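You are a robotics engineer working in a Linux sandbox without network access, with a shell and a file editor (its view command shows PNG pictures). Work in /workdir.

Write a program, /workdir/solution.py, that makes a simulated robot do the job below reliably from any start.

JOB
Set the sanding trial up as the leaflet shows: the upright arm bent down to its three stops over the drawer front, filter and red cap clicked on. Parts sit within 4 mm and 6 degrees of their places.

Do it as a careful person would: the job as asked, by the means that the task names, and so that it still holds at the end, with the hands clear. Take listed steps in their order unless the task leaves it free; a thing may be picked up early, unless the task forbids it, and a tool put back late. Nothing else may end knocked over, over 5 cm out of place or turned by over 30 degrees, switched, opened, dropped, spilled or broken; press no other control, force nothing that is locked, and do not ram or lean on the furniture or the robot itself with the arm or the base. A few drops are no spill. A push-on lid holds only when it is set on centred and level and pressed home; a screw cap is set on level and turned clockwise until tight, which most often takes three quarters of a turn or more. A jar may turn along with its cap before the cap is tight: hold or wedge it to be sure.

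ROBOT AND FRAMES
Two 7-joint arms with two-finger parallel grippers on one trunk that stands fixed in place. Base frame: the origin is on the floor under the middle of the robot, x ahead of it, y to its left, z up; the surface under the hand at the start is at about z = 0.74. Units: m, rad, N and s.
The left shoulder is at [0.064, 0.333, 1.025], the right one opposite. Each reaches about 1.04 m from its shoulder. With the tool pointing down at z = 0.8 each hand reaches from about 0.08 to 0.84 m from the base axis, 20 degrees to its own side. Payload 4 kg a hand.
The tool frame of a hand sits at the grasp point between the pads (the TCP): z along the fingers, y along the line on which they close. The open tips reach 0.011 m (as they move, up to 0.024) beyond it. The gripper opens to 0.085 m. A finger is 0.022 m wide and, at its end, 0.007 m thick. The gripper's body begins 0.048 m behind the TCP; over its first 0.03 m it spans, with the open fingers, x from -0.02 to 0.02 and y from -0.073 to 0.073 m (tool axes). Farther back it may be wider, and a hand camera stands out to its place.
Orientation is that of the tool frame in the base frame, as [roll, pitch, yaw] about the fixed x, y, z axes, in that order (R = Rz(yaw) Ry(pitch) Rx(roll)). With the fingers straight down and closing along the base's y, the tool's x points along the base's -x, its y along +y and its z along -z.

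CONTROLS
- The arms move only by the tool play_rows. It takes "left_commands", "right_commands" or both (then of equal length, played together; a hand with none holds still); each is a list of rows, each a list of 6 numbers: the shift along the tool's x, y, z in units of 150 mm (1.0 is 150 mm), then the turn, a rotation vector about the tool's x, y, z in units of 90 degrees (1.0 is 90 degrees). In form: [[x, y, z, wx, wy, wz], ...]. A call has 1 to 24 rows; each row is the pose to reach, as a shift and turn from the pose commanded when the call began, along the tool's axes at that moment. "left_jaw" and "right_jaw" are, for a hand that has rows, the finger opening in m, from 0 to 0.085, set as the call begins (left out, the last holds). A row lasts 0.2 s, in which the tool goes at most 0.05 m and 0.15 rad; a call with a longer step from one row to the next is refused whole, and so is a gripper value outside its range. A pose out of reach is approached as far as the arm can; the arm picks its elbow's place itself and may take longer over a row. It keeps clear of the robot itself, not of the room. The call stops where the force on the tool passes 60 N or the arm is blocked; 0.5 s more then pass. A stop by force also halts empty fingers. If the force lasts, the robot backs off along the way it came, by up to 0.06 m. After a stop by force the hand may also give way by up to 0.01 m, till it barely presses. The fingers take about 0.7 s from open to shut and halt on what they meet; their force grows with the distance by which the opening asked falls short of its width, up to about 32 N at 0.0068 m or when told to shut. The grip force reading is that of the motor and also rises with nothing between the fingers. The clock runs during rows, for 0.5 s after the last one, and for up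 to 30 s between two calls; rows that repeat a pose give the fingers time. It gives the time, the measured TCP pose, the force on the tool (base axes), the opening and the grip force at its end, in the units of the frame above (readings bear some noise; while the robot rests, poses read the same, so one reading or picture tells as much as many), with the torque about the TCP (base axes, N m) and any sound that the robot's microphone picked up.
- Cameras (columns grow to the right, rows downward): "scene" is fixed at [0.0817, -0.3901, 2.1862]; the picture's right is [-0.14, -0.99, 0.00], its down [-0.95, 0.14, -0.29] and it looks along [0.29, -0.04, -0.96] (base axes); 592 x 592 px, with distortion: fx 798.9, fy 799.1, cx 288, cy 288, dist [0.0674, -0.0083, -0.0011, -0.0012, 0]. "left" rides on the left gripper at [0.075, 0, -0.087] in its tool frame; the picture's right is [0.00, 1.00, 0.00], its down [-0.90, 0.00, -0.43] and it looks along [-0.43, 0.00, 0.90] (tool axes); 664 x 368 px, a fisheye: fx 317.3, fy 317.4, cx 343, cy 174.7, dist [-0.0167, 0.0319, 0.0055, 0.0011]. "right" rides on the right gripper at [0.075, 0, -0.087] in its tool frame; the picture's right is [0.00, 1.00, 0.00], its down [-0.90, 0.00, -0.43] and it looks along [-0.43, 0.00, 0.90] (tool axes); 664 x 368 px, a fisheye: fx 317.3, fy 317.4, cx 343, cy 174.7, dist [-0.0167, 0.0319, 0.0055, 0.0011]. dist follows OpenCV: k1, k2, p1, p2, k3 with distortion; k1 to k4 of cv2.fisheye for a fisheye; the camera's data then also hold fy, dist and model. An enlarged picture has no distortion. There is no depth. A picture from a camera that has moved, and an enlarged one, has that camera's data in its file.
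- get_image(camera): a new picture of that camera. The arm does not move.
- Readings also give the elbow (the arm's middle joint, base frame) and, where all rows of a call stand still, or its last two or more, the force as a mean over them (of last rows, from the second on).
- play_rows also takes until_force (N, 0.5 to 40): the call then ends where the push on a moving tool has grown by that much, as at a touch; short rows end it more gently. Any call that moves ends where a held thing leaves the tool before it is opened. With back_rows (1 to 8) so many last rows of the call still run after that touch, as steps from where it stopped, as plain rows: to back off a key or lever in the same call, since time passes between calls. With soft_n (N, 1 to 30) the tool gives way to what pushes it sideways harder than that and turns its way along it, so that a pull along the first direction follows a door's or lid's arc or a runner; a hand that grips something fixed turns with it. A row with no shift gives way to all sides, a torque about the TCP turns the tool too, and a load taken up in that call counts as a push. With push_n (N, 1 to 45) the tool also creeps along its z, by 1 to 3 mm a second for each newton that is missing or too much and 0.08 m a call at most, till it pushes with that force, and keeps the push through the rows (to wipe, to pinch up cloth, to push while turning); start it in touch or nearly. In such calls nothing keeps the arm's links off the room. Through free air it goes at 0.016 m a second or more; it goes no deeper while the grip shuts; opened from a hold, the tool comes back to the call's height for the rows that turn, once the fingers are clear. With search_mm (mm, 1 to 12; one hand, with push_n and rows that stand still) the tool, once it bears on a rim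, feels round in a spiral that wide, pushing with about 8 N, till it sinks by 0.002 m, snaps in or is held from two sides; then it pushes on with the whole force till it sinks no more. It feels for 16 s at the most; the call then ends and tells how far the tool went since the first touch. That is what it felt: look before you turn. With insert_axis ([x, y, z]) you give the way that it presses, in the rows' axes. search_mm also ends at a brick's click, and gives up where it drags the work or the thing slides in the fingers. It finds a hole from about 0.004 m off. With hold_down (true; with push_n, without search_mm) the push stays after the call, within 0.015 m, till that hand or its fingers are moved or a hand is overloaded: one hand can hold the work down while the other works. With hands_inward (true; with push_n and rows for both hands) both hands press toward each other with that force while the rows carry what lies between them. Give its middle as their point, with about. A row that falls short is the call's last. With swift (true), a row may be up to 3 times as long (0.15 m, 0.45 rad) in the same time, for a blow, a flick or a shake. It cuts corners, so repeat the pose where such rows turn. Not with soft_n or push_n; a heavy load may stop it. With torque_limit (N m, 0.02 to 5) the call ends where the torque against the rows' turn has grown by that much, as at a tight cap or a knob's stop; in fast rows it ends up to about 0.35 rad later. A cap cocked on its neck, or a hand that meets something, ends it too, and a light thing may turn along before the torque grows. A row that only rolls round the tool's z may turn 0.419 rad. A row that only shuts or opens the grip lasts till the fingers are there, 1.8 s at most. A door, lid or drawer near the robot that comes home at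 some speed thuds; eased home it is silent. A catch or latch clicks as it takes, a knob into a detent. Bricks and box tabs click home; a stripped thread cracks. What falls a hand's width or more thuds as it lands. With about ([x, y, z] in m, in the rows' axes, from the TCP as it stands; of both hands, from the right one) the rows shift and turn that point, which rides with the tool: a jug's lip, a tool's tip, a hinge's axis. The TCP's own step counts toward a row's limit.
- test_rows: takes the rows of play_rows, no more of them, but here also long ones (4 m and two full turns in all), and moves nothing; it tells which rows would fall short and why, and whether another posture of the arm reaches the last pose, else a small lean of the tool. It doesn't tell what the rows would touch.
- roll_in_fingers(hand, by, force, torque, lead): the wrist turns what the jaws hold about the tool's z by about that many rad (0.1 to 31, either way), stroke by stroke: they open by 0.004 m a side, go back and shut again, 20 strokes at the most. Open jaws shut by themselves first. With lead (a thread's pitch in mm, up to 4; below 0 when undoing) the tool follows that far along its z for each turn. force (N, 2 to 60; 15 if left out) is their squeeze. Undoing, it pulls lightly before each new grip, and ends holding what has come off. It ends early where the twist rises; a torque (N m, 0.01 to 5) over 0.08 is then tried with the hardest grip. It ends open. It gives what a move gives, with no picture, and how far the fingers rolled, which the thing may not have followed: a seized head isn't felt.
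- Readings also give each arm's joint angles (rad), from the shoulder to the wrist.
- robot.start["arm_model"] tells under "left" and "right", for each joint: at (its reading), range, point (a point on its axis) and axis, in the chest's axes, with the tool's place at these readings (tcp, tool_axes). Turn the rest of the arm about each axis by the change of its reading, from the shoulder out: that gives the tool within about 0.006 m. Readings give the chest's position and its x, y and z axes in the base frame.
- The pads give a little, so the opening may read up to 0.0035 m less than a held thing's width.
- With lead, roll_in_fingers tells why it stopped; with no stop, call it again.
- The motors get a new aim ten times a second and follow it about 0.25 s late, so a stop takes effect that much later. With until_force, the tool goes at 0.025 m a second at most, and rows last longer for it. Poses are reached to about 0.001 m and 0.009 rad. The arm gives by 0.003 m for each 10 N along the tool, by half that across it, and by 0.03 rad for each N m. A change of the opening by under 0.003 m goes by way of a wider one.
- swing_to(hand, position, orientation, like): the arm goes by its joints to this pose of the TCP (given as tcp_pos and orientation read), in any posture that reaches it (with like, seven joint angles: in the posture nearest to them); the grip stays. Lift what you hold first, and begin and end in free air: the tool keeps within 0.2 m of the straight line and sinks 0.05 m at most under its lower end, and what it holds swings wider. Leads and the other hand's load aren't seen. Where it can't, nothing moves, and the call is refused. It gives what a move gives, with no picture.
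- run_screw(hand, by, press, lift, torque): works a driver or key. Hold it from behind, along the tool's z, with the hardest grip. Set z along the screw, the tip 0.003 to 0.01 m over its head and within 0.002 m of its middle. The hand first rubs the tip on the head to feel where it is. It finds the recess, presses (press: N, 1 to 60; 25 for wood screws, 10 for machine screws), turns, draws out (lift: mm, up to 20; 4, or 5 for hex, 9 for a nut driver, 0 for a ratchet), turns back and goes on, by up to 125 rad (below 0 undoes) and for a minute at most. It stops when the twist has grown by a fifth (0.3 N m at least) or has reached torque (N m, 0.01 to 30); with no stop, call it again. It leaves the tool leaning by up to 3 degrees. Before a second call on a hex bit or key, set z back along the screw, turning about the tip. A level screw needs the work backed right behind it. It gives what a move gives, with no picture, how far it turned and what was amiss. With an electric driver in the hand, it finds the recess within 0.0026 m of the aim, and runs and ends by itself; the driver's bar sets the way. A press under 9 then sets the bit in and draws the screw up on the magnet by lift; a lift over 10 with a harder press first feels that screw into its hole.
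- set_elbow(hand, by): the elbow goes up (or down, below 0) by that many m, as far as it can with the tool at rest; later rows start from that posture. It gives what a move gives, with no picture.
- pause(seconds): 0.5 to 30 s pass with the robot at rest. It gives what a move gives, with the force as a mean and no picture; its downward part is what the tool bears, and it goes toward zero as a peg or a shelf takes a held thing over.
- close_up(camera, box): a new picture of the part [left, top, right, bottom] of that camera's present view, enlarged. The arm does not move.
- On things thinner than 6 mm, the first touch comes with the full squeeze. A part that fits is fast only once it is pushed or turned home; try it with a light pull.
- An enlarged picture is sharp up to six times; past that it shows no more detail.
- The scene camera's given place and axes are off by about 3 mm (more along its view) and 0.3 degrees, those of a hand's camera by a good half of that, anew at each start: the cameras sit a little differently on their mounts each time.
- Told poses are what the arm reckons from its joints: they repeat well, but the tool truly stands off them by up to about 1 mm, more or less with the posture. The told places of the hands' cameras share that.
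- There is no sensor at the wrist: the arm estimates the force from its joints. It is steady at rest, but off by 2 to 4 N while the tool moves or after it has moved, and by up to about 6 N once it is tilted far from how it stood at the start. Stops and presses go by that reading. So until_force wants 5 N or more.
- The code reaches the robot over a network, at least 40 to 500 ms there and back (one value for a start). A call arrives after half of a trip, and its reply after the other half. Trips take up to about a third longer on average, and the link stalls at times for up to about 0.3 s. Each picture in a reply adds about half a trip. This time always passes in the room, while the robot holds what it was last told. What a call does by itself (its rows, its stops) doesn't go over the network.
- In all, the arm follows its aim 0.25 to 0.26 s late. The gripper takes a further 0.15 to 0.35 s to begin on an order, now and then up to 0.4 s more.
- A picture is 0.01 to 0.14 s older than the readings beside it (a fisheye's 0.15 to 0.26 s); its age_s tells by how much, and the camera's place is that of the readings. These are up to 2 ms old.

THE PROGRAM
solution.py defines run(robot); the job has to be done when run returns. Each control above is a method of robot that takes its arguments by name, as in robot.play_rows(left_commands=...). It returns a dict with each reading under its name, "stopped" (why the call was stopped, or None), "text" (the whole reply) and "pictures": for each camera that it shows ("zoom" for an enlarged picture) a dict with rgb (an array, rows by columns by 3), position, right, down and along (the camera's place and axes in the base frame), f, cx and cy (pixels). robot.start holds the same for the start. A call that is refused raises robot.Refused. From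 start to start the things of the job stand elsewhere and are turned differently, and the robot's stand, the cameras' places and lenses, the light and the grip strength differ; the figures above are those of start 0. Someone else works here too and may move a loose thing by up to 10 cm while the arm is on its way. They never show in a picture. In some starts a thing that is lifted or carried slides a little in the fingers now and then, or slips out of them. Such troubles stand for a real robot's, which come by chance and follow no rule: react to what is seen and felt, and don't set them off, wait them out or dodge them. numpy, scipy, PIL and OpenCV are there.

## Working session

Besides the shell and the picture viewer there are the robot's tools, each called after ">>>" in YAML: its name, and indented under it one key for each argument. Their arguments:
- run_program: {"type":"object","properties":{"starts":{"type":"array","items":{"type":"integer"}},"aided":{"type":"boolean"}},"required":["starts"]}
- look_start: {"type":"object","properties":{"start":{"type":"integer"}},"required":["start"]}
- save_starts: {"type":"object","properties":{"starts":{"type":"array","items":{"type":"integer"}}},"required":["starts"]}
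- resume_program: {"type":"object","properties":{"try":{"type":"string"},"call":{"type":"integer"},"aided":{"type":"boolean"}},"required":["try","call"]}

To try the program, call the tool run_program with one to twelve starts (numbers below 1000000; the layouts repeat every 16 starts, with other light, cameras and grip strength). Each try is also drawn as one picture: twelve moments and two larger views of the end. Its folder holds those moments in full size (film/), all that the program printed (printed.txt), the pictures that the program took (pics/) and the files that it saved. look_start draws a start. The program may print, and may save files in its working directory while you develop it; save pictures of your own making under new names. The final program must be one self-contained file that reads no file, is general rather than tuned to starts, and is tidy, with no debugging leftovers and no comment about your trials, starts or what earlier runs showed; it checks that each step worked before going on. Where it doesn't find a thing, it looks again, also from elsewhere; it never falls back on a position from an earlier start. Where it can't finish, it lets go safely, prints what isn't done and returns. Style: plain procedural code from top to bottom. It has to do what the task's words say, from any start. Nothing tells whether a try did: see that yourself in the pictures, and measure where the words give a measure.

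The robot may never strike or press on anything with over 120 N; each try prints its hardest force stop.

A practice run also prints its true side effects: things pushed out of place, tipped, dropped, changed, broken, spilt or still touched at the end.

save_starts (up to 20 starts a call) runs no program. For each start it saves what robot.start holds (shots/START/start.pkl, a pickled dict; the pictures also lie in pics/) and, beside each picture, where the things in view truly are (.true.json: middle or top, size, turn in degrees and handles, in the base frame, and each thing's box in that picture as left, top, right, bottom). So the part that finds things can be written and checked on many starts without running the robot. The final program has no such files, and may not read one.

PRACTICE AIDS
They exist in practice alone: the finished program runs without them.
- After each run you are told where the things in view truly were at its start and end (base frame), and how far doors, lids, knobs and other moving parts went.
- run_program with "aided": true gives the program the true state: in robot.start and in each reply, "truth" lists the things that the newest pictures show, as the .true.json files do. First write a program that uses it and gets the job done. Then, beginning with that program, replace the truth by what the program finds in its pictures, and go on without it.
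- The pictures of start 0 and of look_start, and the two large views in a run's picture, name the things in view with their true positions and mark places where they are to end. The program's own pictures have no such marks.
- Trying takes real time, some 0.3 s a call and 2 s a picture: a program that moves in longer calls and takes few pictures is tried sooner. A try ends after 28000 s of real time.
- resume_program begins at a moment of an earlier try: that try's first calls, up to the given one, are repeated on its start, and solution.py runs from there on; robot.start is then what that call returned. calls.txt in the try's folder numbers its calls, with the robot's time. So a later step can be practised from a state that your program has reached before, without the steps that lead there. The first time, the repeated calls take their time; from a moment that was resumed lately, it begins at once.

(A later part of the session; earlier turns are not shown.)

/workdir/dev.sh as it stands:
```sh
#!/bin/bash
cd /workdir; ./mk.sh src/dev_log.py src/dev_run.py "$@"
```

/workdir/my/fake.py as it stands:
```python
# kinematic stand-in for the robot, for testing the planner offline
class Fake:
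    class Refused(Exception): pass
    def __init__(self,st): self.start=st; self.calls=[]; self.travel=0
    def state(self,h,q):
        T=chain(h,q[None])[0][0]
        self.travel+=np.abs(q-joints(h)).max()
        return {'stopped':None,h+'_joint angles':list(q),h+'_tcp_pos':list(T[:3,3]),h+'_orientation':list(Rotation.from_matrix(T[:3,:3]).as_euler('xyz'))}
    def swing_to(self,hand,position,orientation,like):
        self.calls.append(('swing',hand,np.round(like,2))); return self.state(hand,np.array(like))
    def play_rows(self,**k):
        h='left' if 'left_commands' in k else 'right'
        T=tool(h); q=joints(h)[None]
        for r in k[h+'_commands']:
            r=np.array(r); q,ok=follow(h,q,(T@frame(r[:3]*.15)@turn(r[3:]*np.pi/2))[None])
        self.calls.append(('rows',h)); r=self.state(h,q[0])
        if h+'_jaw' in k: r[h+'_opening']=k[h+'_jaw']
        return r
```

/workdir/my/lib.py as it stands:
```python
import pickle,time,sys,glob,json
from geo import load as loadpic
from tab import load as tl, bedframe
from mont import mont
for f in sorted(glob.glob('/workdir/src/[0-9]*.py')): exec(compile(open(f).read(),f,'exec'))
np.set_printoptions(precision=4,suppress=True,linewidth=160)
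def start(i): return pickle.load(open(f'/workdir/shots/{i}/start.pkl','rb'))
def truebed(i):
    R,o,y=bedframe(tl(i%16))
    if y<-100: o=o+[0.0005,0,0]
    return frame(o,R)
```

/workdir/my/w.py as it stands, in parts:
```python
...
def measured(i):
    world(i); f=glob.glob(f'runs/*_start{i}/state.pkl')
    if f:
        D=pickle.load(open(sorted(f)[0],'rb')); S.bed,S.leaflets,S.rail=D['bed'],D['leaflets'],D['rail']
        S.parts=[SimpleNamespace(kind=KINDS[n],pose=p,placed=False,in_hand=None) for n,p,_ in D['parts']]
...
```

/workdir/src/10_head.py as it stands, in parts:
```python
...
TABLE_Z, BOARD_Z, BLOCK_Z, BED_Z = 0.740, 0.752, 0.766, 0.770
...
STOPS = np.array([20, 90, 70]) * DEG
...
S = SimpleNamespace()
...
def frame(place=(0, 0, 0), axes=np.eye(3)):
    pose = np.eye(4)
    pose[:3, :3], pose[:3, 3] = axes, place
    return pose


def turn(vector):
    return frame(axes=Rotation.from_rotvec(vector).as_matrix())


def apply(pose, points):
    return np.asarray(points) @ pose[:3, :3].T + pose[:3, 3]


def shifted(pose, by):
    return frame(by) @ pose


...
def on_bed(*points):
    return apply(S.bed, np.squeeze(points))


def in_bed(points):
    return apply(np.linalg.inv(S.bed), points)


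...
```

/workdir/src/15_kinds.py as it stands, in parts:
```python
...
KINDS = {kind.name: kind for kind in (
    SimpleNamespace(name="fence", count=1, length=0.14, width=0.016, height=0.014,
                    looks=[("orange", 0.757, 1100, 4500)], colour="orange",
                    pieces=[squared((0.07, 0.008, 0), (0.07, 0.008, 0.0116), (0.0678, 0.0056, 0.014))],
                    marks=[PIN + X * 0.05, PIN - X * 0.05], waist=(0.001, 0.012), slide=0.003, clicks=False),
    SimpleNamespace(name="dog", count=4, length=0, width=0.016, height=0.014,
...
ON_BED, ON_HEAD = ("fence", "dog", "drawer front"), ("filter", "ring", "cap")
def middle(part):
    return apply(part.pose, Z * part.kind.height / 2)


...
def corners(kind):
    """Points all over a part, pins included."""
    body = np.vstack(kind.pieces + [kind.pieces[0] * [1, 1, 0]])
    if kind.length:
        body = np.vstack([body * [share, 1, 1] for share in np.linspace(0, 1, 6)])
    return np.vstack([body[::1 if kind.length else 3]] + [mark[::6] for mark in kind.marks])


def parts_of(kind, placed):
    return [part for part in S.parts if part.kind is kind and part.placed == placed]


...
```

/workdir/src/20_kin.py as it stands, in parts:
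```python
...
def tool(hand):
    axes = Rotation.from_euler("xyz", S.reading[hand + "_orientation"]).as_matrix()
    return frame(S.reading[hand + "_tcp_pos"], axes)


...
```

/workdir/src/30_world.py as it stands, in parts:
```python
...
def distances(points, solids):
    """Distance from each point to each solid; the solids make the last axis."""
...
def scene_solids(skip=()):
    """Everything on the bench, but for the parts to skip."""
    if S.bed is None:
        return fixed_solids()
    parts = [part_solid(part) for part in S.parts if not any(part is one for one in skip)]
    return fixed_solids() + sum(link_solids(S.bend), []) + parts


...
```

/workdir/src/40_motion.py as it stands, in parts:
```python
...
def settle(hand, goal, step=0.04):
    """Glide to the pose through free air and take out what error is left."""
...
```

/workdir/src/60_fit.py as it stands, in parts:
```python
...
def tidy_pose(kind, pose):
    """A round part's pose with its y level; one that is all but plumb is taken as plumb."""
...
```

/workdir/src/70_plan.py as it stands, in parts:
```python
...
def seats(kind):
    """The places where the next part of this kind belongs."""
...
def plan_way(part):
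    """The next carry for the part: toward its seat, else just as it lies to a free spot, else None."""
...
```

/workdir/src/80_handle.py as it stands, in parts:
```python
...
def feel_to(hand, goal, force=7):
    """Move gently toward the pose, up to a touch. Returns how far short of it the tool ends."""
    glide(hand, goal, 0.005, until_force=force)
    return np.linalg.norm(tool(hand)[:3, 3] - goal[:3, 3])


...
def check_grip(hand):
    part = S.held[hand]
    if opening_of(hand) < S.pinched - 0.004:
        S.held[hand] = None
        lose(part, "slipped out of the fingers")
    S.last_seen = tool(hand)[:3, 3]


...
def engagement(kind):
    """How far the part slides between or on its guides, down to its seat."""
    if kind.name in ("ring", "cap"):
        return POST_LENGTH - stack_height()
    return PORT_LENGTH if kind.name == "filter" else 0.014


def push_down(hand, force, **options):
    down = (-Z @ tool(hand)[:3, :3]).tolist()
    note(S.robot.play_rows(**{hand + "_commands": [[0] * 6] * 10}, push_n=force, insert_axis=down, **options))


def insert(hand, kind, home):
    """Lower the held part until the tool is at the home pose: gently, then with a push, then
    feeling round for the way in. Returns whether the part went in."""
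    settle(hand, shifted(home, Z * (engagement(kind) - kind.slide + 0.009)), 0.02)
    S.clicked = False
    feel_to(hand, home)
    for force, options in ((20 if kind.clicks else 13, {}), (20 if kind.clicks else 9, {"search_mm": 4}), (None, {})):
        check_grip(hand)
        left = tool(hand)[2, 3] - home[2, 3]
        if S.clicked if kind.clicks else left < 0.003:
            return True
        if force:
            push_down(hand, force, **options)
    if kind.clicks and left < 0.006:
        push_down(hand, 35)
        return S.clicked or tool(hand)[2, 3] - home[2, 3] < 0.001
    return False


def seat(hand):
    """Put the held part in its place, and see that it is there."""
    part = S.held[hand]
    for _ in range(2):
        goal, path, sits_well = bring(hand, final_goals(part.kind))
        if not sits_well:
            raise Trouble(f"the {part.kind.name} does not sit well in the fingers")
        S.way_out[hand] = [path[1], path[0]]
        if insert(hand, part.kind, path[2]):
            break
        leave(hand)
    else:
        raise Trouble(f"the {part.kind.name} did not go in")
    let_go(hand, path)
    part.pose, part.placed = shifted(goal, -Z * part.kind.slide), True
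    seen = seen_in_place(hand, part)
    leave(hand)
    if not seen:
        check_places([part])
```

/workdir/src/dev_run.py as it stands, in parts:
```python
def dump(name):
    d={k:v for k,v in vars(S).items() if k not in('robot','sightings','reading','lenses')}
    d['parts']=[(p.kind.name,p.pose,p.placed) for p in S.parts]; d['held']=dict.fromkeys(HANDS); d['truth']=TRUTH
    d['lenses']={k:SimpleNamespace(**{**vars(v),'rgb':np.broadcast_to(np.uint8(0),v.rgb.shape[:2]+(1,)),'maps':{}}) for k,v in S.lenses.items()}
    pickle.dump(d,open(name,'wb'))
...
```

```bash
cd /workdir && cat src/85_bend.py src/90_main.py src/dev_drop.py src/dev_log.py src/dev_run.py
```

```text
# ---------------------------------------------------------------- bending the model arm

def push_spot(joint):
    """Where to push each link toward its stop, and the surface's normal there, in the link's frame."""
    top = PORT - Z * (KINDS["filter"].height if parts_of(KINDS["filter"], True) else PORT_LENGTH)
    return (([0.021, 0.021, LINKS[0]], X), ([0.021, 0.065, LINKS[1]], X), (top, -Z))[joint]


def push_options(joint, angles):
    """Paths on which the shut finger tips lead the link through these angles."""
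    spot, normal = push_spot(joint)
    bends = [np.where(np.arange(3) == joint, angle, S.bend) for angle in angles]
    links = np.array([link_frames(bend)[joint] for bend in bends])
    spots, normals = links[:, :3, :3] @ spot + links[:, :3, 3], links[:, :3, :3] @ normal
    slants = np.arctan2(normals @ S.bed[:3, 0], normals[:, 2])
    tips = squared((0.011, 0.007, 0))
    balls = np.vstack([hand_balls(0), [0, 0, -0.23, 0.064], [0, 0, -0.29, 0.08]])
    balls = balls[balls[:, 2] < -0.015]
    options = []
    for share in (1, 0.8, 0.6, 0.4):
        for lean in np.array([0, -20, 20, -40, 40]) * DEG:
            for spin in SPINS[::3]:
                path = []
                for place, outward, slant in zip(spots, normals, slants):
                    axes = frame(axes=S.bed[:3, :3]) @ turn(Y * share * slant) @ turn(X * lean) @ spin @ tool_axes(0)
                    tip = place + outward * (apply(axes, tips) @ outward).max()
                    path.append(shifted(axes, tip) @ frame(-Z * tip_reach(0)))
                gap = min(hand_gaps(pose, balls, sum(link_solids(bend), [])).min() for pose, bend in zip(path, bends))
                askew = (1 + np.einsum("ni,ni->n", np.array(path)[:, :3, 2], normals)).max()
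                if gap > 0.006:
                    path = [shifted(path[0], normals[0] * 0.045)] + path + [shifted(path[-3], normals[-3] * 0.045)]
                    options.append(SimpleNamespace(cost=share + 3 * askew + 100 * max(0.02 - gap, 0), path=path))
    return options


def bend_joint(joint):
    """Push one joint of the model arm to its stop; the joints below it are at theirs."""
    spot, normal = push_spot(joint)
    beyond = 0.014 / np.linalg.norm(np.array(spot)[::2])
    angles = np.append(np.linspace(min(S.bend[joint], STOPS[joint] - beyond), STOPS[joint] - beyond, 9),
                       STOPS[joint] + beyond * np.array([0, 0.6, 1.5]))
    others = [part_solid(part) for part in S.parts if not (part.placed and part.kind.name == "filter")]
    choice = choose(push_options(joint, angles), hand_balls(0), fixed_solids() + others, S.hands,
                    at_first=sum(link_solids(S.bend), []))
    if choice is None:
        raise Trouble("no hand can push the model arm")
    hand, path = choice.hand, choice.path
    travel(hand, choice.posture)
    set_jaw(hand, 0)
    felt = (glide(hand, path[1:-4], 0.005, until_force=15)["stopped"]
            or glide(hand, path[-4:-1], 0.002, until_force=7)["stopped"])
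    reached = angles[np.argmin([np.linalg.norm(tool(hand)[:3, 3] - pose[:3, 3]) for pose in path[1:-1]])]
    at_stop = felt and reached >= STOPS[joint]
    S.bend[joint] = STOPS[joint] if at_stop else min(reached, STOPS[joint] - beyond)
    glide(hand, shifted(tool(hand), link_frames(S.bend)[joint][:3, :3] @ normal * 0.045), 0.02)
    if not at_stop:
        raise Trouble("a joint of the model arm was not felt at its stop")


def bend_arm():
    """Bring all three joints to their stops. If they were there before, press the head home again."""
    for joint in range(3):
        if S.bend[joint] < STOPS[joint] or joint == 2:
            bend_joint(joint)


# ---------------------------------------------------------------- the job

def get_ready():
    """Find the bed, learn how the cameras sit, and take stock of the loose parts."""
    if S.bed is None:
        find_bed()
    shoulders = {hand: np.linalg.norm((S.arms[hand].points[0] - on_bed(NEST))[:2]) for hand in HANDS}
    order = sorted(HANDS, key=shoulders.get, reverse=True)
    for hand in order:
        park(hand)
    S.hands = [hand for hand in order if shoulders[hand] < 0.8 and calibrate(hand)]
    if not S.hands:
        raise Trouble("the holes of the bed cannot be made out")
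    views = look_over(SURVEY_SPOTS)
    find_neighbours(views)
    take_stock(views)


def carry_one(kind):
    """Take one loose part of this kind a step toward its place; those that lie awry come first."""
    if missing(kind):
        search_for(kind)
    for part in sorted(parts_of(kind, False), key=lambda part: part.pose[2, 2]):
        carry = plan_way(part)
        if carry is not None:
            pick_up(part, carry)
            if carry.final:
                seat(carry.hand)
            else:
                set_down(carry.hand, carry.goals)
            return
    lose(part, "cannot be gripped where it lies")


def unplaced(names):
    """The names of those kinds of which a part is not in its place."""
    return [name for name in names if len(parts_of(KINDS[name], True)) < KINDS[name].count]


def fit_parts(names):
    """Put the parts of these kinds in their places, in this order."""
    for _ in range(24):
        if not unplaced(names):
            return
        carry_one(KINDS[unplaced(names)[0]])
    raise Stuck("a part does not come nearer to its place")


def look_result_over(names):
    check_places([part for part in S.parts if part.kind.name in names])
    if unplaced(names):
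        raise Trouble(f"a {unplaced(names)[0]} has left its place")


def fit_bed():
    """Fence, dogs and drawer front."""
    fit_parts(ON_BED)
    look_result_over(ON_BED)


def fit_head():
    """The model arm to its stops, then filter, rings and cap. These may have nudged the head, so it
    is pressed to its stop once more."""
    bend_arm()
    fit_parts(ON_HEAD)
    bend_joint(2)
    look_result_over(("filter", "cap"))


def free_hands():
    """Get the hands into free air, and put down what they hold: as it lay, else as it hangs."""
    for hand in HANDS:
        leave(hand)
        part = S.held[hand]
        if part is None:
            continue
        check_grip(hand)
        try:
            set_down(hand, stage_goals(part, [frame(axes=S.bed[:3, :3].T @ part.pose[:3, :3])]))
        except Trouble:
            if S.held[hand] is None:
                raise
            leave(hand)
            set_down(hand, frame(Z * 0.012) @ stage_goals(part, [tool_axes(0) @ frame(axes=part.in_hand[:3, :3])]))


def persist(step, tries):
    """Repeat a step until it goes through; returns whether it did."""
    for _ in range(tries):
        try:
            free_hands()
            step()
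            return True
        except (Trouble, S.robot.Refused) as trouble:
            print("Setback:", trouble)
            if isinstance(trouble, Stuck):
                break
    return False


def stand_clear():
    if S.busy is not None:
        park(S.busy)


def run(robot):
    wake_up(robot)
    done = persist(get_ready, 3) and persist(fit_bed, 14) and persist(fit_head, 12)
    persist(stand_clear, 3)
    if done:
        print("The sanding trial is set up.")
    else:
        left = unplaced(ON_BED) + ["bending the arm"] * int((S.bend < STOPS).any()) + unplaced(ON_HEAD)
        print("Not done:", ", ".join(left) or "the last check")
LIMIT = 3200
DR = SimpleNamespace(rng=None, inside=False, n={}, P=0.6)
_sw = swing
def swing(hand, start, goal):
    part = S.held[hand]
    if part is None or DR.inside: return _sw(hand, start, goal)
    if DR.rng is None: DR.rng = np.random.default_rng(int(S.reading['clock']*1000))
    DR.inside = True
    try:
        if getattr(part,'doomed',None) is None: part.doomed = DR.rng.random() < DR.P*(0.5 if part.kind.name=='dog' else 1) and DR.n.get(part.kind.name,0) < 1
        if not (part.doomed and DR.rng.random() < 0.75): return _sw(hand, start, goal)
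        DR.n[part.kind.name] = 1
        mid = start + DR.rng.uniform(0.1, 0.9)*(goal-start)
        _sw(hand, start, mid)
        way = mid + np.linspace(0,1,4)[1:,None]*(goal-mid)*min(1,0.25/np.abs(goal-mid).max())
        log('DROP', part.kind.name, in_bed(tool(hand)[:3,3]))
        glide(hand, chain(hand, way)[0], 0.04, jaw=opening_of(hand)+0.012, rest=3)
        set_jaw(hand, max(S.pinched-0.008,0))
        raise Trouble('test drop')
    finally:
        DR.inside = False
import time, pickle, traceback
_log = open("log.txt", "w")
_t0 = time.time()
np.set_printoptions(precision=4, suppress=True, linewidth=200)
def log(*a):
    _log.write(" ".join([f"[{time.time()-_t0:5.0f}|{S.reading['clock'] if hasattr(S,'reading') else 0:5.0f}]", *map(str,a)])+"\n"); _log.flush()
TRUTH = {}
LIMIT = 1700
class Spy:
    def __init__(self, robot):
        self.robot, self.start, self.Refused, self.n = robot, robot.start, robot.Refused, 0
        self.keep(robot.start)
    def keep(self, r):
        for t in r.get("truth") or []:
            TRUTH[(t["name"], tuple(t["centre"]))] = t
    def __getattr__(self, name):
        def call(**k):
            t = time.time()
            self.n += 1
            if hasattr(S,'reading') and S.reading['clock']>LIMIT: raise RuntimeError('time limit')
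            try:
                r = getattr(self.robot, name)(**k)
            except self.Refused as e:
                self.n -= 1; log(f"#{self.n}", name, "REFUSED", e, k if name=='swing_to' else ''); raise
            self.keep(r)
            if r.get("truth") is not None: self.truth = r["truth"]
            h = k.get("hand") or k.get("camera") or ("left" if "left_commands" in k else "right")
            extra = ""
            if name == "swing_to":
                extra = f"{np.round(k['position'],3)} q {np.round(k['like'],2)} dq {np.abs(np.array(r[h+'_joint angles'])-k['like']).max():.2f}"
            if name == "play_rows":
                extra = f"n{len(k[h+'_commands'])} { {a:b for a,b in k.items() if 'commands' not in a and a!='insert_axis'} } at {in_bed(np.array(r[h+'_tcp_pos'])) if getattr(S,'bed',None) is not None else ''} F {r[h+'_force']} open {r[h+'_opening']} grip {r[h+'_finger_force']}"
            std = ("left_", "right_", "clock", "chest", "truth", "pictures", "text", "stopped", "arm_model", "left joints", "right joints", "taken")
            odd = {a: b for a, b in r.items() if not a.startswith(std) and 'times;' not in a}
            log(f"#{self.n}", name, h, extra, (r.get("stopped") or "")[:70], odd or "", f"{time.time()-t:.1f}s")
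            return r
        return call
def dump(name):
    d={k:v for k,v in vars(S).items() if k not in('robot','sightings','reading','lenses')}
    d['parts']=[(p.kind.name,p.pose,p.placed) for p in S.parts]; d['held']=dict.fromkeys(HANDS); d['truth']=TRUTH
    d['lenses']={k:SimpleNamespace(**{**vars(v),'rgb':np.broadcast_to(np.uint8(0),v.rgb.shape[:2]+(1,)),'maps':{}}) for k,v in S.lenses.items()}
    pickle.dump(d,open(name,'wb'))
def mm(v): return (np.asarray(v)*1e3).round(1)
def wrap(name,before=None,after=None):
    f=globals()[name]
    def g(*a,**k):
        if before: before(*a,**k)
        r=f(*a,**k)
        if after: after(r,*a,**k)
        return r
    globals()[name]=g
GL=[]
NAMES={'dog':'bench dog','fence':'back fence','drawer front':'primed drawer front','ring':'ring weight','cap':'keeper cap','filter':'dust filter'}
def truth_of(kind,pose):
    c=apply(pose,Z*(0 if kind.name in('dog','fence') else kind.height/2))
    ts=[t for t in vars(S.robot).get('truth',[]) if t['name']==NAMES[kind.name]]
    if not ts: return None
    t=min(ts,key=lambda t:np.linalg.norm(t['centre']-c)); return t['centre']-c,t['tilt']-np.degrees(np.arccos(np.clip(pose[2,2],-1,1)))
_sup=support; SUP=[]
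def support(*a): SUP.append(_sup(*a)); return SUP[-1]
def _gl(r,hand,kind,pose,*a):
    T=tool(hand); c=Z*kind.height/2; p=pose if r is None else r; t=truth_of(kind,p)
    log('  GLANCE' if S.held[hand] is None else '  HOLD',kind.name,'NONE' if r is None else '','tool',mm((apply(p,c)-apply(pose,c))@T[:3,:3]),'rot',np.degrees(pose[:3,:3]@turn_between(pose,p)@T[:3,:3]).round(1),'sup far %.2f near %.2f'%tuple(SUP[-3:-1]),
        *(['err',mm(t[0]@T[:3,:3]),'tilt %.0f'%t[1]] if t else []))
    GL.append((S.robot.n,hand,kind.name,pose,p,T,S.reading[hand+'_opening'])); pickle.dump(GL,open('glances.pkl','wb'))
wrap('glance',after=_gl)
wrap('best_fit',after=lambda r,views,kind,place,*a:log('FIT',kind.name,len(views),in_bed(place),'->',in_bed(apply(r[0],Z*kind.height/2)),(r[0][:3,2]@S.bed[:3,:3]).round(2),'score %.2f lead %.2f'%r[1:]))
_tl=lambda p:np.degrees(np.arccos(np.clip(-p[2,2],-1,1)))
wrap('pick_up',before=lambda part,c:log('PICK',part.kind.name,in_bed(middle(part)),c.hand,'final' if c.final else 'stage','%.0f>%.0f'%(_tl(c.pick.path[2]),_tl(c.put.path[2])),'tip',mm(apply(np.linalg.inv(c.grip.in_hand),Z*tip_reach(c.grip.width))),'w',mm(c.grip.width)))
wrap('feel_to',after=lambda r,*a,**k:log('  FEEL short',mm(r)))
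wrap('bring',after=lambda r,*a:log('  BRING to',in_bed(r[0][:3,3]),'q',joints(a[0]).round(2)))
wrap('insert',after=lambda r,h,k,home:log('  INSERT',k.name,r,'off',mm((tool(h)[:3,3]-home[:3,3])@S.bed[:3,:3]),'clicked',S.clicked))
wrap('seen_in_place',after=lambda r,h,p:log('  SEEN',p.kind.name,r))
wrap('check_places',before=lambda p:(log('CHECK',[x.kind.name for x in p])))
wrap('search_for',before=lambda k:(log('SEARCH',k.name)))
wrap('find_route',after=lambda r,h,*a:S.held[h] is not None and r is not None and log('  ROUTE',len(r),'top %.2f'%chain(h,r)[0][:,2,3].max(),'front %.2f'%in_bed(chain(h,r)[0][:,:3,3])[:,1].min()))
wrap('bend_joint',before=lambda j:(log('BEND',j),dump(f'ck_{S.robot.n}.pkl')))
wrap('carry_one',before=lambda k:(log('CARRY',k.name),dump(f'ck_{S.robot.n}.pkl')))
wrap('get_ready',after=lambda r:(log('READY',S.hands,{k.name:missing(k) for k in KINDS.values() if missing(k)}),dump('state.pkl')))
def print(*a): log('PRINT',*a)
_run=run
def run(robot):
    try: _run(Spy(robot))
    except Exception: log(traceback.format_exc())
    log('END')
def _risk(h,r):
    tot=0
    for a,b in zip(r,r[1:]):
        x,y,z=in_bed(chain(h,np.linspace(a,b,21))[0][:,:3,3]).T
        p=np.minimum(np.exp(-np.minimum(x+.405,y+.2)/(.35*(z-.74))),1)
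        tot+=p.mean()*(np.linalg.norm((a-b)*JOINT_WEIGHTS)+.3)
    return tot
wrap('find_route',after=lambda r,h,*a:S.held[h] is not None and r is not None and log('  RISK %.2f'%_risk(h,r),S.held[h].kind.name,'%d:%.0fs'%(len(r),time.process_time()-_tr[0])),before=lambda *a:_tr.__setitem__(0,time.process_time()))
_tr=[0]
```

```bash
cd /workdir && ls runs | tail -30 | tr '\n' ' '; echo; grep "PRINT" runs/013_*/log.txt runs/014_*/log.txt | cut -c1-150; cat my/sum.sh; cat my/t31.py; cat my/drys.sh
```

```text
012_start3 012_start6 013_start0 013_start3 013_start7 013_start8 014_start1 014_start10 014_start11 014_start12 014_start13 014_start14 014_start15 014_start2 014_start4 014_start5 014_start6 014_start9 015_start16 015_start17 015_start18 015_start19 015_start20 015_start21 015_start22 015_start23 015_start24 015_start25 015_start26 015_start27 
runs/013_start0/log.txt:[ 1274|  875] PRINT The sanding trial is set up.
runs/013_start3/log.txt:[ 1039|  659] PRINT Setback: a swing fell short (stopped (right hand): the held thing left the tool; the commanded pose is now
runs/013_start3/log.txt:[ 1042|  662] PRINT Setback: the ring slipped out of the fingers
runs/013_start3/log.txt:[ 1224|  774] PRINT The sanding trial is set up.
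runs/013_start7/log.txt:[  337|  199] PRINT Setback: the fence is no longer where it was
runs/013_start7/log.txt:[ 1199|  746] PRINT The sanding trial is set up.
runs/013_start8/log.txt:[ 1082|  716] PRINT Setback: the filter is no longer where it was
runs/013_start8/log.txt:[ 1440|  968] PRINT The sanding trial is set up.
runs/014_start1/log.txt:[ 1074|  781] PRINT Setback: the filter is no longer where it was
runs/014_start1/log.txt:[ 1392| 1000] PRINT The sanding trial is set up.
runs/014_start10/log.txt:[  637|  455] PRINT Setback: the dog is not between the fingers
runs/014_start10/log.txt:[ 1452|  988] PRINT The sanding trial is set up.
runs/014_start11/log.txt:[ 1061|  749] PRINT The sanding trial is set up.
runs/014_start12/log.txt:[ 1006|  698] PRINT Setback: the cap is no longer where it was
runs/014_start12/log.txt:[ 1162|  794] PRINT The sanding trial is set up.
runs/014_start13/log.txt:[ 1174|  793] PRINT The sanding trial is set up.
runs/014_start14/log.txt:[  650|  445] PRINT Setback: the dog slipped out of the fingers
runs/014_start14/log.txt:[ 1386|  918] PRINT The sanding trial is set up.
runs/014_start15/log.txt:[ 1167|  802] PRINT The sanding trial is set up.
runs/014_start2/log.txt:[  791|  595] PRINT Setback: a swing fell short (stopped (left hand): the held thing left the tool; the commanded pose is now 
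runs/014_start2/log.txt:[  791|  595] PRINT Setback: the drawer front slipped out of the fingers
runs/014_start2/log.txt:[ 1023|  756] PRINT Setback: a swing fell short (stopped (right hand): the held thing left the tool; the commanded pose is now
runs/014_start2/log.txt:[ 1023|  756] PRINT Setback: the filter slipped out of the fingers
runs/014_start2/log.txt:[ 1532| 1096] PRINT The sanding trial is set up.
runs/014_start4/log.txt:[  488|  374] PRINT Setback: the dog is no longer where it was
runs/014_start4/log.txt:[  858|  656] PRINT Setback: a swing fell short (stopped (left hand): the held thing left the tool; the commanded pose is now 
runs/014_start4/log.txt:[  858|  656] PRINT Setback: the drawer front slipped out of the fingers
runs/014_start4/log.txt:[  888|  679] PRINT Setback: the drawer front cannot be gripped where it lies
runs/014_start4/log.txt:[  950|  738] PRINT Setback: the drawer front is not between the fingers
runs/014_start4/log.txt:[  989|  766] PRINT Setback: the drawer front cannot be gripped where it lies
runs/014_start4/log.txt:[ 1051|  810] PRINT Setback: the drawer front is not between the fingers
runs/014_start4/log.txt:[ 1093|  837] PRINT Setback: the drawer front cannot be gripped where it lies
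runs/014_start4/log.txt:[ 1161|  883] PRINT Setback: the drawer front slipped out of the fingers
runs/014_start4/log.txt:[ 1280|  984] PRINT Setback: the drawer front cannot be gripped where it lies
runs/014_start4/log.txt:[ 1299|  999] PRINT Setback: the drawer front cannot be gripped where it lies
runs/014_start4/log.txt:[ 1402| 1085] PRINT Setback: the drawer front cannot be gripped where it lies
runs/014_start4/log.txt:[ 1422| 1099] PRINT Setback: the drawer front cannot be gripped where it lies
runs/014_start4/log.txt:[ 1520| 1181] PRINT Setback: the drawer front cannot be gripped where it lies
runs/014_start4/log.txt:[ 1525| 1186] PRINT Not done: drawer front, bending the arm, filter, ring, cap
runs/014_start5/log.txt:[ 1172|  810] PRINT The sanding trial is set up.
runs/014_start6/log.txt:[ 1053|  686] PRINT The sanding trial is set up.
runs/014_start9/log.txt:[  760|  528] PRINT Setback: the filter is no longer where it was
runs/014_start9/log.txt:[ 1085|  733] PRINT The sanding trial is set up.
#!/bin/bash
# short summary of a run's logs: sum.sh 013
cd /workdir
for d in runs/$1_*; do echo "== $d $(tail -1 $d/log.txt)"; grep "INSERT\|PRINT\|SEEN.*False\|SEARCH\|REFUSED\|Error\|READY" $d/log.txt | sed -E 's/^\[ *[0-9]+\| *([0-9]+)\] +/\1 /' | grep -v "${2:-zzzz}" | cut -c1-140; done
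# how many random resting places of a dropped part can be gripped?
exec(open('my/w.py').read())
import time
I=int(sys.argv[1]); name=sys.argv[2]; N=int(sys.argv[3]); measured(I); K=KINDS[name]; rng=np.random.default_rng(I)
order=ON_BED+ON_HEAD
for n in order[:order.index(name)]:
    if n=='filter': S.bend=STOPS.copy()
    for p in parts_of(KINDS[n],False): p.pose,p.placed=seats(KINDS[n])[0],True
if name=='filter': S.bend=STOPS.copy()
part=parts_of(K,False)[0]; sol=scene_solids([part]); out=[]
def rest(x,y,yaw):
    ax=turn(Z*yaw)@turn(Y*np.pi/2*(name!='ring'))@frame(-Z*K.height/2); P=corners(K)
    for z in (BED_Z,BOARD_Z,TABLE_Z):
        pose=shifted(ax,on_bed([x,y,z])-Z*apply(ax,P)[:,2].min()); Q=apply(pose,P)
        if distances(on_bed([x,y,z]),sol).min()<1e-4:
            return pose if distances(Q[Q[:,2]>z+.002],sol).min()>0.0005 else None
for k in range(N):
    while True:
        x,y,yaw=rng.uniform(-.2,.38),rng.uniform(-.17,.2),rng.uniform(0,6.3); pose=rest(x,y,yaw)
        if pose is not None: break
    if k%3:
        d=np.array([np.cos(yaw+1.57),np.sin(yaw+1.57)])*.002
        for _ in range(40):
            q=rest(x+d[0],y+d[1],yaw)
            if q is None or y<-.18: break
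            x,y,pose=x+d[0],y+d[1],q
    part.pose=tidy_pose(K,pose); t=time.time(); c=plan_way(part); t=time.time()-t
    tag='X' if c is None else 'f' if c.final else 's' if len(c.goals)==1 else 'a%.0f'%(c.grip.width*1e3)
    out.append(tag+('(%.2f,%.2f,%.0f)'%(x,y,np.degrees(yaw-np.arctan2(S.bed[1,0],S.bed[0,0]))%360) if c is None else '')+(':%.0fs'%t if t>15 else ''))
print(I,name,*out)
#!/bin/bash
# dry runs (I or I:J or I:J:x,y,yaw), summary of carries that are not final
cd /workdir; export OMP_NUM_THREADS=1 OPENBLAS_NUM_THREADS=1
printf "%s\n" "$@" | xargs -P2 -I{} timeout 400 python3 my/dry.py {}
for i in "$@"; do echo -n "$i: "; grep "PICK\|PRINT\|Error\|END$" /tmp/d$i/log.txt | grep -v " final " | sed -E 's/\[ *([0-9]+)\|[^]]*\] PICK (.{3})[a-z ]*\[[^]]*\] (.)[a-z]* (.)[a-z]* ([0-9>]*) .*/\2:\3\4\5/; s/\[ *([0-9]+)\|[^]]*\] END/\1s/; s/\[[^]]*\] PRINT//; s/The sanding trial is set up./OK/' | head -9 | tr '\n' ' '; echo; done
```

```bash
cd /workdir && python3 - <<'E'
p='src/80_handle.py'; s=open(p).read()
a=s.index('def insert(hand, kind, home):'); b=s.index('def seat(hand):')
s=s[:a]+'''def is_home(hand, kind, home):
    check_grip(hand)
    return S.clicked if kind.clicks else tool(hand)[2, 3] - home[2, 3] < 0.003


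def insert(hand, kind, home):
    """Lower the held part until the tool is at the home pose: gently, then with a push, then
    feeling round for the way in. Returns whether the part went in."""
    settle(hand, shifted(home, Z * (engagement(kind) - kind.slide + 0.009)), 0.02)
    S.clicked = False
    feel_to(hand, home)
    if not is_home(hand, kind, home):
        push_down(hand, 20 if kind.clicks else 13)
    if not is_home(hand, kind, home):
        push_down(hand, 20 if kind.clicks else 9, search_mm=4)
    if is_home(hand, kind, home):
        return True
    if kind.clicks and tool(hand)[2, 3] - home[2, 3] < 0.006:
        push_down(hand, 35)
        return S.clicked or tool(hand)[2, 3] - home[2, 3] < 0.001
    return False


'''+s[b:]
open(p,'w').write(s)
E
cat my/w.py; cat my/dry.py | head -70; awk 'length>120{print FILENAME":"FNR": "length}' src/[0-9]*.py
export OMP_NUM_THREADS=1 OPENBLAS_NUM_THREADS=1
(for a in "3 dog" "7 cap" "1 filter"; do timeout 170 python3 my/t31.py $a 16; done > /tmp/a1.txt 2>&1 &
for a in "0 dog" "5 ring" "9 cap"; do timeout 170 python3 my/t31.py $a 16; done > /tmp/a2.txt 2>&1; wait); cat /tmp/a1.txt /tmp/a2.txt
```

```text
import sys; sys.path.insert(0,'my')
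exec(open('my/lib.py').read()); exec(open('my/data.py').read()); exec(open('my/fake.py').read())
def world(i):
    wake_up(Fake(start(i))); find_bed(); S.bed=truebed(i); T=tl(i)
    for h in HANDS: S.reading.update(S.robot.state(h,S.parked[h]))
    S.hands=[h for h in HANDS if np.linalg.norm((S.arms[h].points[0]-on_bed(NEST))[:2])<0.8]
    lf=[t for t in T if t['name']=='leaflet']
    if lf: S.leaflets=[frame([*lf[0]['centre'][:2],TABLE_Z])@turn(Z*lf[0]['yaw']*DEG)@frame(-Y*.096)]
    rl=[t for t in T if t['name']=='door rail']
    S.rail=S.bed@frame([0.322,0.185,TABLE_Z+0.009])
    if rl: S.rail=frame(min(rl,key=lambda t:np.linalg.norm(t['centre']-S.rail[:3,3]))['centre'],S.bed[:3,:3])
    S.parts=truth_parts(i)
def measured(i):
    world(i); f=glob.glob(f'runs/*_start{i}/state.pkl')
    if f:
        D=pickle.load(open(sorted(f)[0],'rb')); S.bed,S.leaflets,S.rail=D['bed'],D['leaflets'],D['rail']
        S.parts=[SimpleNamespace(kind=KINDS[n],pose=p,placed=False,in_hand=None) for n,p,_ in D['parts']]
tl_=lambda p:np.degrees(np.arccos(np.clip(-p[2,2],-1,1)))
from pic import picture
def restore(run,ck='state.pkl'):
    i=int(run.split('start')[1]); wake_up(Fake(start(i) if os.path.exists(f'shots/{i}') else start(i%16)))
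    D=pickle.load(open(f'runs/{run}/{ck}','rb'))
    for k,v in D.items():
        if k not in('parts','truth'): setattr(S,k,v)
    S.parts=[SimpleNamespace(kind=KINDS[n],pose=p,placed=pl,in_hand=None) for n,p,pl in D['parts']]
    for h in HANDS: S.reading.update(S.robot.state(h,S.parked[h]))
    return D
def runview(run,n,hand):
    return as_view(loadpic(picture('runs/'+run,n)),hand)
def draw(v,sets):
    im=v.rgb[...,::-1].copy()
    for P in sets:
        for q in project(v,P): cv2.circle(im,tuple((np.clip(q,-1e3,1e4)*16).astype(int)),24,(0,255,0),-1,cv2.LINE_AA,4)
    return im
# offline dry run of the whole job with a kinematic robot and stubbed perception
exec(open('my/w.py').read())
import os
A=sys.argv[1].split(':'); I=int(A[0]); measured(I)
if len(A)>1:
    measured(int(A[1])); inv=np.linalg.inv(S.bed); loc=[(p.kind,inv@p.pose) for p in S.parts]; lf=[inv@l for l in S.leaflets]; rl=inv@S.rail
    measured(I)
    if len(A)>2: x,y,w=map(float,A[2].split(',')); S.bed=frame([x,y,0])@turn(Z*w*DEG); S.hands=[h for h in HANDS if np.linalg.norm((S.arms[h].points[0]-on_bed(NEST))[:2])<0.8]
    S.parts=[SimpleNamespace(kind=k,pose=S.bed@p,placed=False,in_hand=None) for k,p in loc]; S.leaflets=[S.bed@l for l in lf]; S.rail=S.bed@rl
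base=dict(vars(S)); st=start(I); fake=S.robot; os.makedirs(f'/tmp/d{sys.argv[1]}',exist_ok=True); os.chdir(f'/tmp/d{sys.argv[1]}')
def get_ready():
    for k in ('bed','leaflets','rail','parts','hands','last_seen'): setattr(S,k,base[k])
    for h in HANDS: park(h)
def glance(hand,kind,pose,*prior): SUP.extend([1,1,1]); return pose
def view_stub(): pass
def measure(kind,place,orientations,skip=()): return skip[0].pose
_pr=Fake.play_rows
def play_rows(self,**k):
    h='left' if 'left_commands' in k else 'right'
    stop=k.get('until_force')==7 and opening_of(h)==0
    if stop: k[h+'_commands']=k[h+'_commands'][:max(1,len(k[h+'_commands'])*2//3)]
    r=_pr(self,**k); r['text']=''; r['stopped']='felt' if stop else None
    if h+'_jaw' in k and sys._getframe(3).f_code.co_name=='pick_up' and S.way_out[h] and len(S.way_out[h])==2: r[h+'_opening']=opening_of(h)-PLAY-.002
    return {**{a:b for a,b in S.reading.items() if a.startswith(h)},**r}
Fake.play_rows=play_rows
for f in ('dev_log','dev_run'): exec(compile(open(f'/workdir/src/{f}.py').read(),f,'exec'))
run(Fake(st))
src/50_cam.py:130: 121
src/55_look.py:49: 125
src/70_plan.py:68: 123
src/70_plan.py:116: 124
3 dog a29 f s a28 s s f s a28 f a25 f a22 f X(0.17,0.08,80) a28
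7 cap f a21 s f f f s X(0.08,-0.01,139) f f a21 s s s a21 a21
1 filter s f s f f f f X(-0.00,0.09,21) f f f f f f X(0.03,0.04,254) f
0 dog f a28 a28 f s X(0.16,0.00,247) s s f s f f s s f s
5 ring f f f f X(-0.05,0.17,113) f f f f f f X(0.04,0.15,291) f X(0.07,0.03,311) f f
9 cap f f X(0.02,0.08,113) f s X(0.01,0.03,262) s a21 a21 f f s s a21 X(-0.03,0.03,237) f
```

```bash
cd /workdir && cat > my/tight.py <<'E'
# shared: a world with one part at a random rest pose
exec(open('my/w.py').read())
import time
def stage(I,name):
    measured(I); K=KINDS[name]; order=ON_BED+ON_HEAD
    for n in order[:order.index(name)]:
        if n=='filter': S.bend=STOPS.copy()
        for p in parts_of(KINDS[n],False): p.pose,p.placed=seats(KINDS[n])[0],True
    if name=='filter': S.bend=STOPS.copy()
    return parts_of(K,False)[0]
def rest(K,sol,x,y,yaw):
    ax=turn(Z*yaw)@turn(Y*np.pi/2*(K.name!='ring'))@frame(-Z*K.height/2); P=corners(K)
    for z in (BED_Z,BOARD_Z,TABLE_Z):
        pose=shifted(ax,on_bed([x,y,z])-Z*apply(ax,P)[:,2].min()); Q=apply(pose,P)
        if distances(on_bed([x,y,z]),sol).min()<1e-4:
            return pose if distances(Q[Q[:,2]>z+.002],sol).min()>0.0005 else None
def random_rest(part,rng,roll):
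    K=part.kind; sol=scene_solids([part])
    while True:
        x,y,yaw=rng.uniform(-.3,.38),rng.uniform(-.17,.2),rng.uniform(0,6.3); pose=rest(K,sol,x,y,yaw)
        if pose is not None: break
    if roll:
        d=np.array([np.cos(yaw+1.57),np.sin(yaw+1.57)])*.002
        for _ in range(40):
            q=rest(K,sol,x+d[0],y+d[1],yaw)
            if q is None or y<-.18: break
            x,y,pose=x+d[0],y+d[1],q
    return tidy_pose(K,pose)
def where(part):
    m=in_bed(middle(part)); a=part.pose[:3,2]@S.bed[:3,:3]
    return '(%.3f,%.3f,%.0f)'%(m[0],m[1],np.degrees(np.arctan2(a[1],a[0]))%180)
E
cat > my/t32.py <<'E'
exec(open('my/tight.py').read())
half=int(sys.argv[1]); out=[]
for I in range(half,16,2):
  for name in ('dog','filter','ring','cap'):
    part=stage(I,name); rng=np.random.default_rng(I*7+len(name))
    for k in range(9):
        part.pose=random_rest(part,rng,k%3)
        c=plan_way(part)
        out.append((I,name,part.pose.copy(),'X' if c is None else 'f' if c.final else 's' if len(c.goals)==1 else 'a'))
        pickle.dump(out,open(f'my/tight{half}.pkl','wb'))
E
export OMP_NUM_THREADS=1 OPENBLAS_NUM_THREADS=1
mkdir -p bak/src_016 && cp src/* bak/src_016/
(nohup sh -c 'nice -n 19 python3 my/t32.py 0; nice -n 19 python3 my/t32.py 1' > /tmp/t32.txt 2>&1 &)
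./dev.sh src/dev_drop.py
```

```text
(no output)
```

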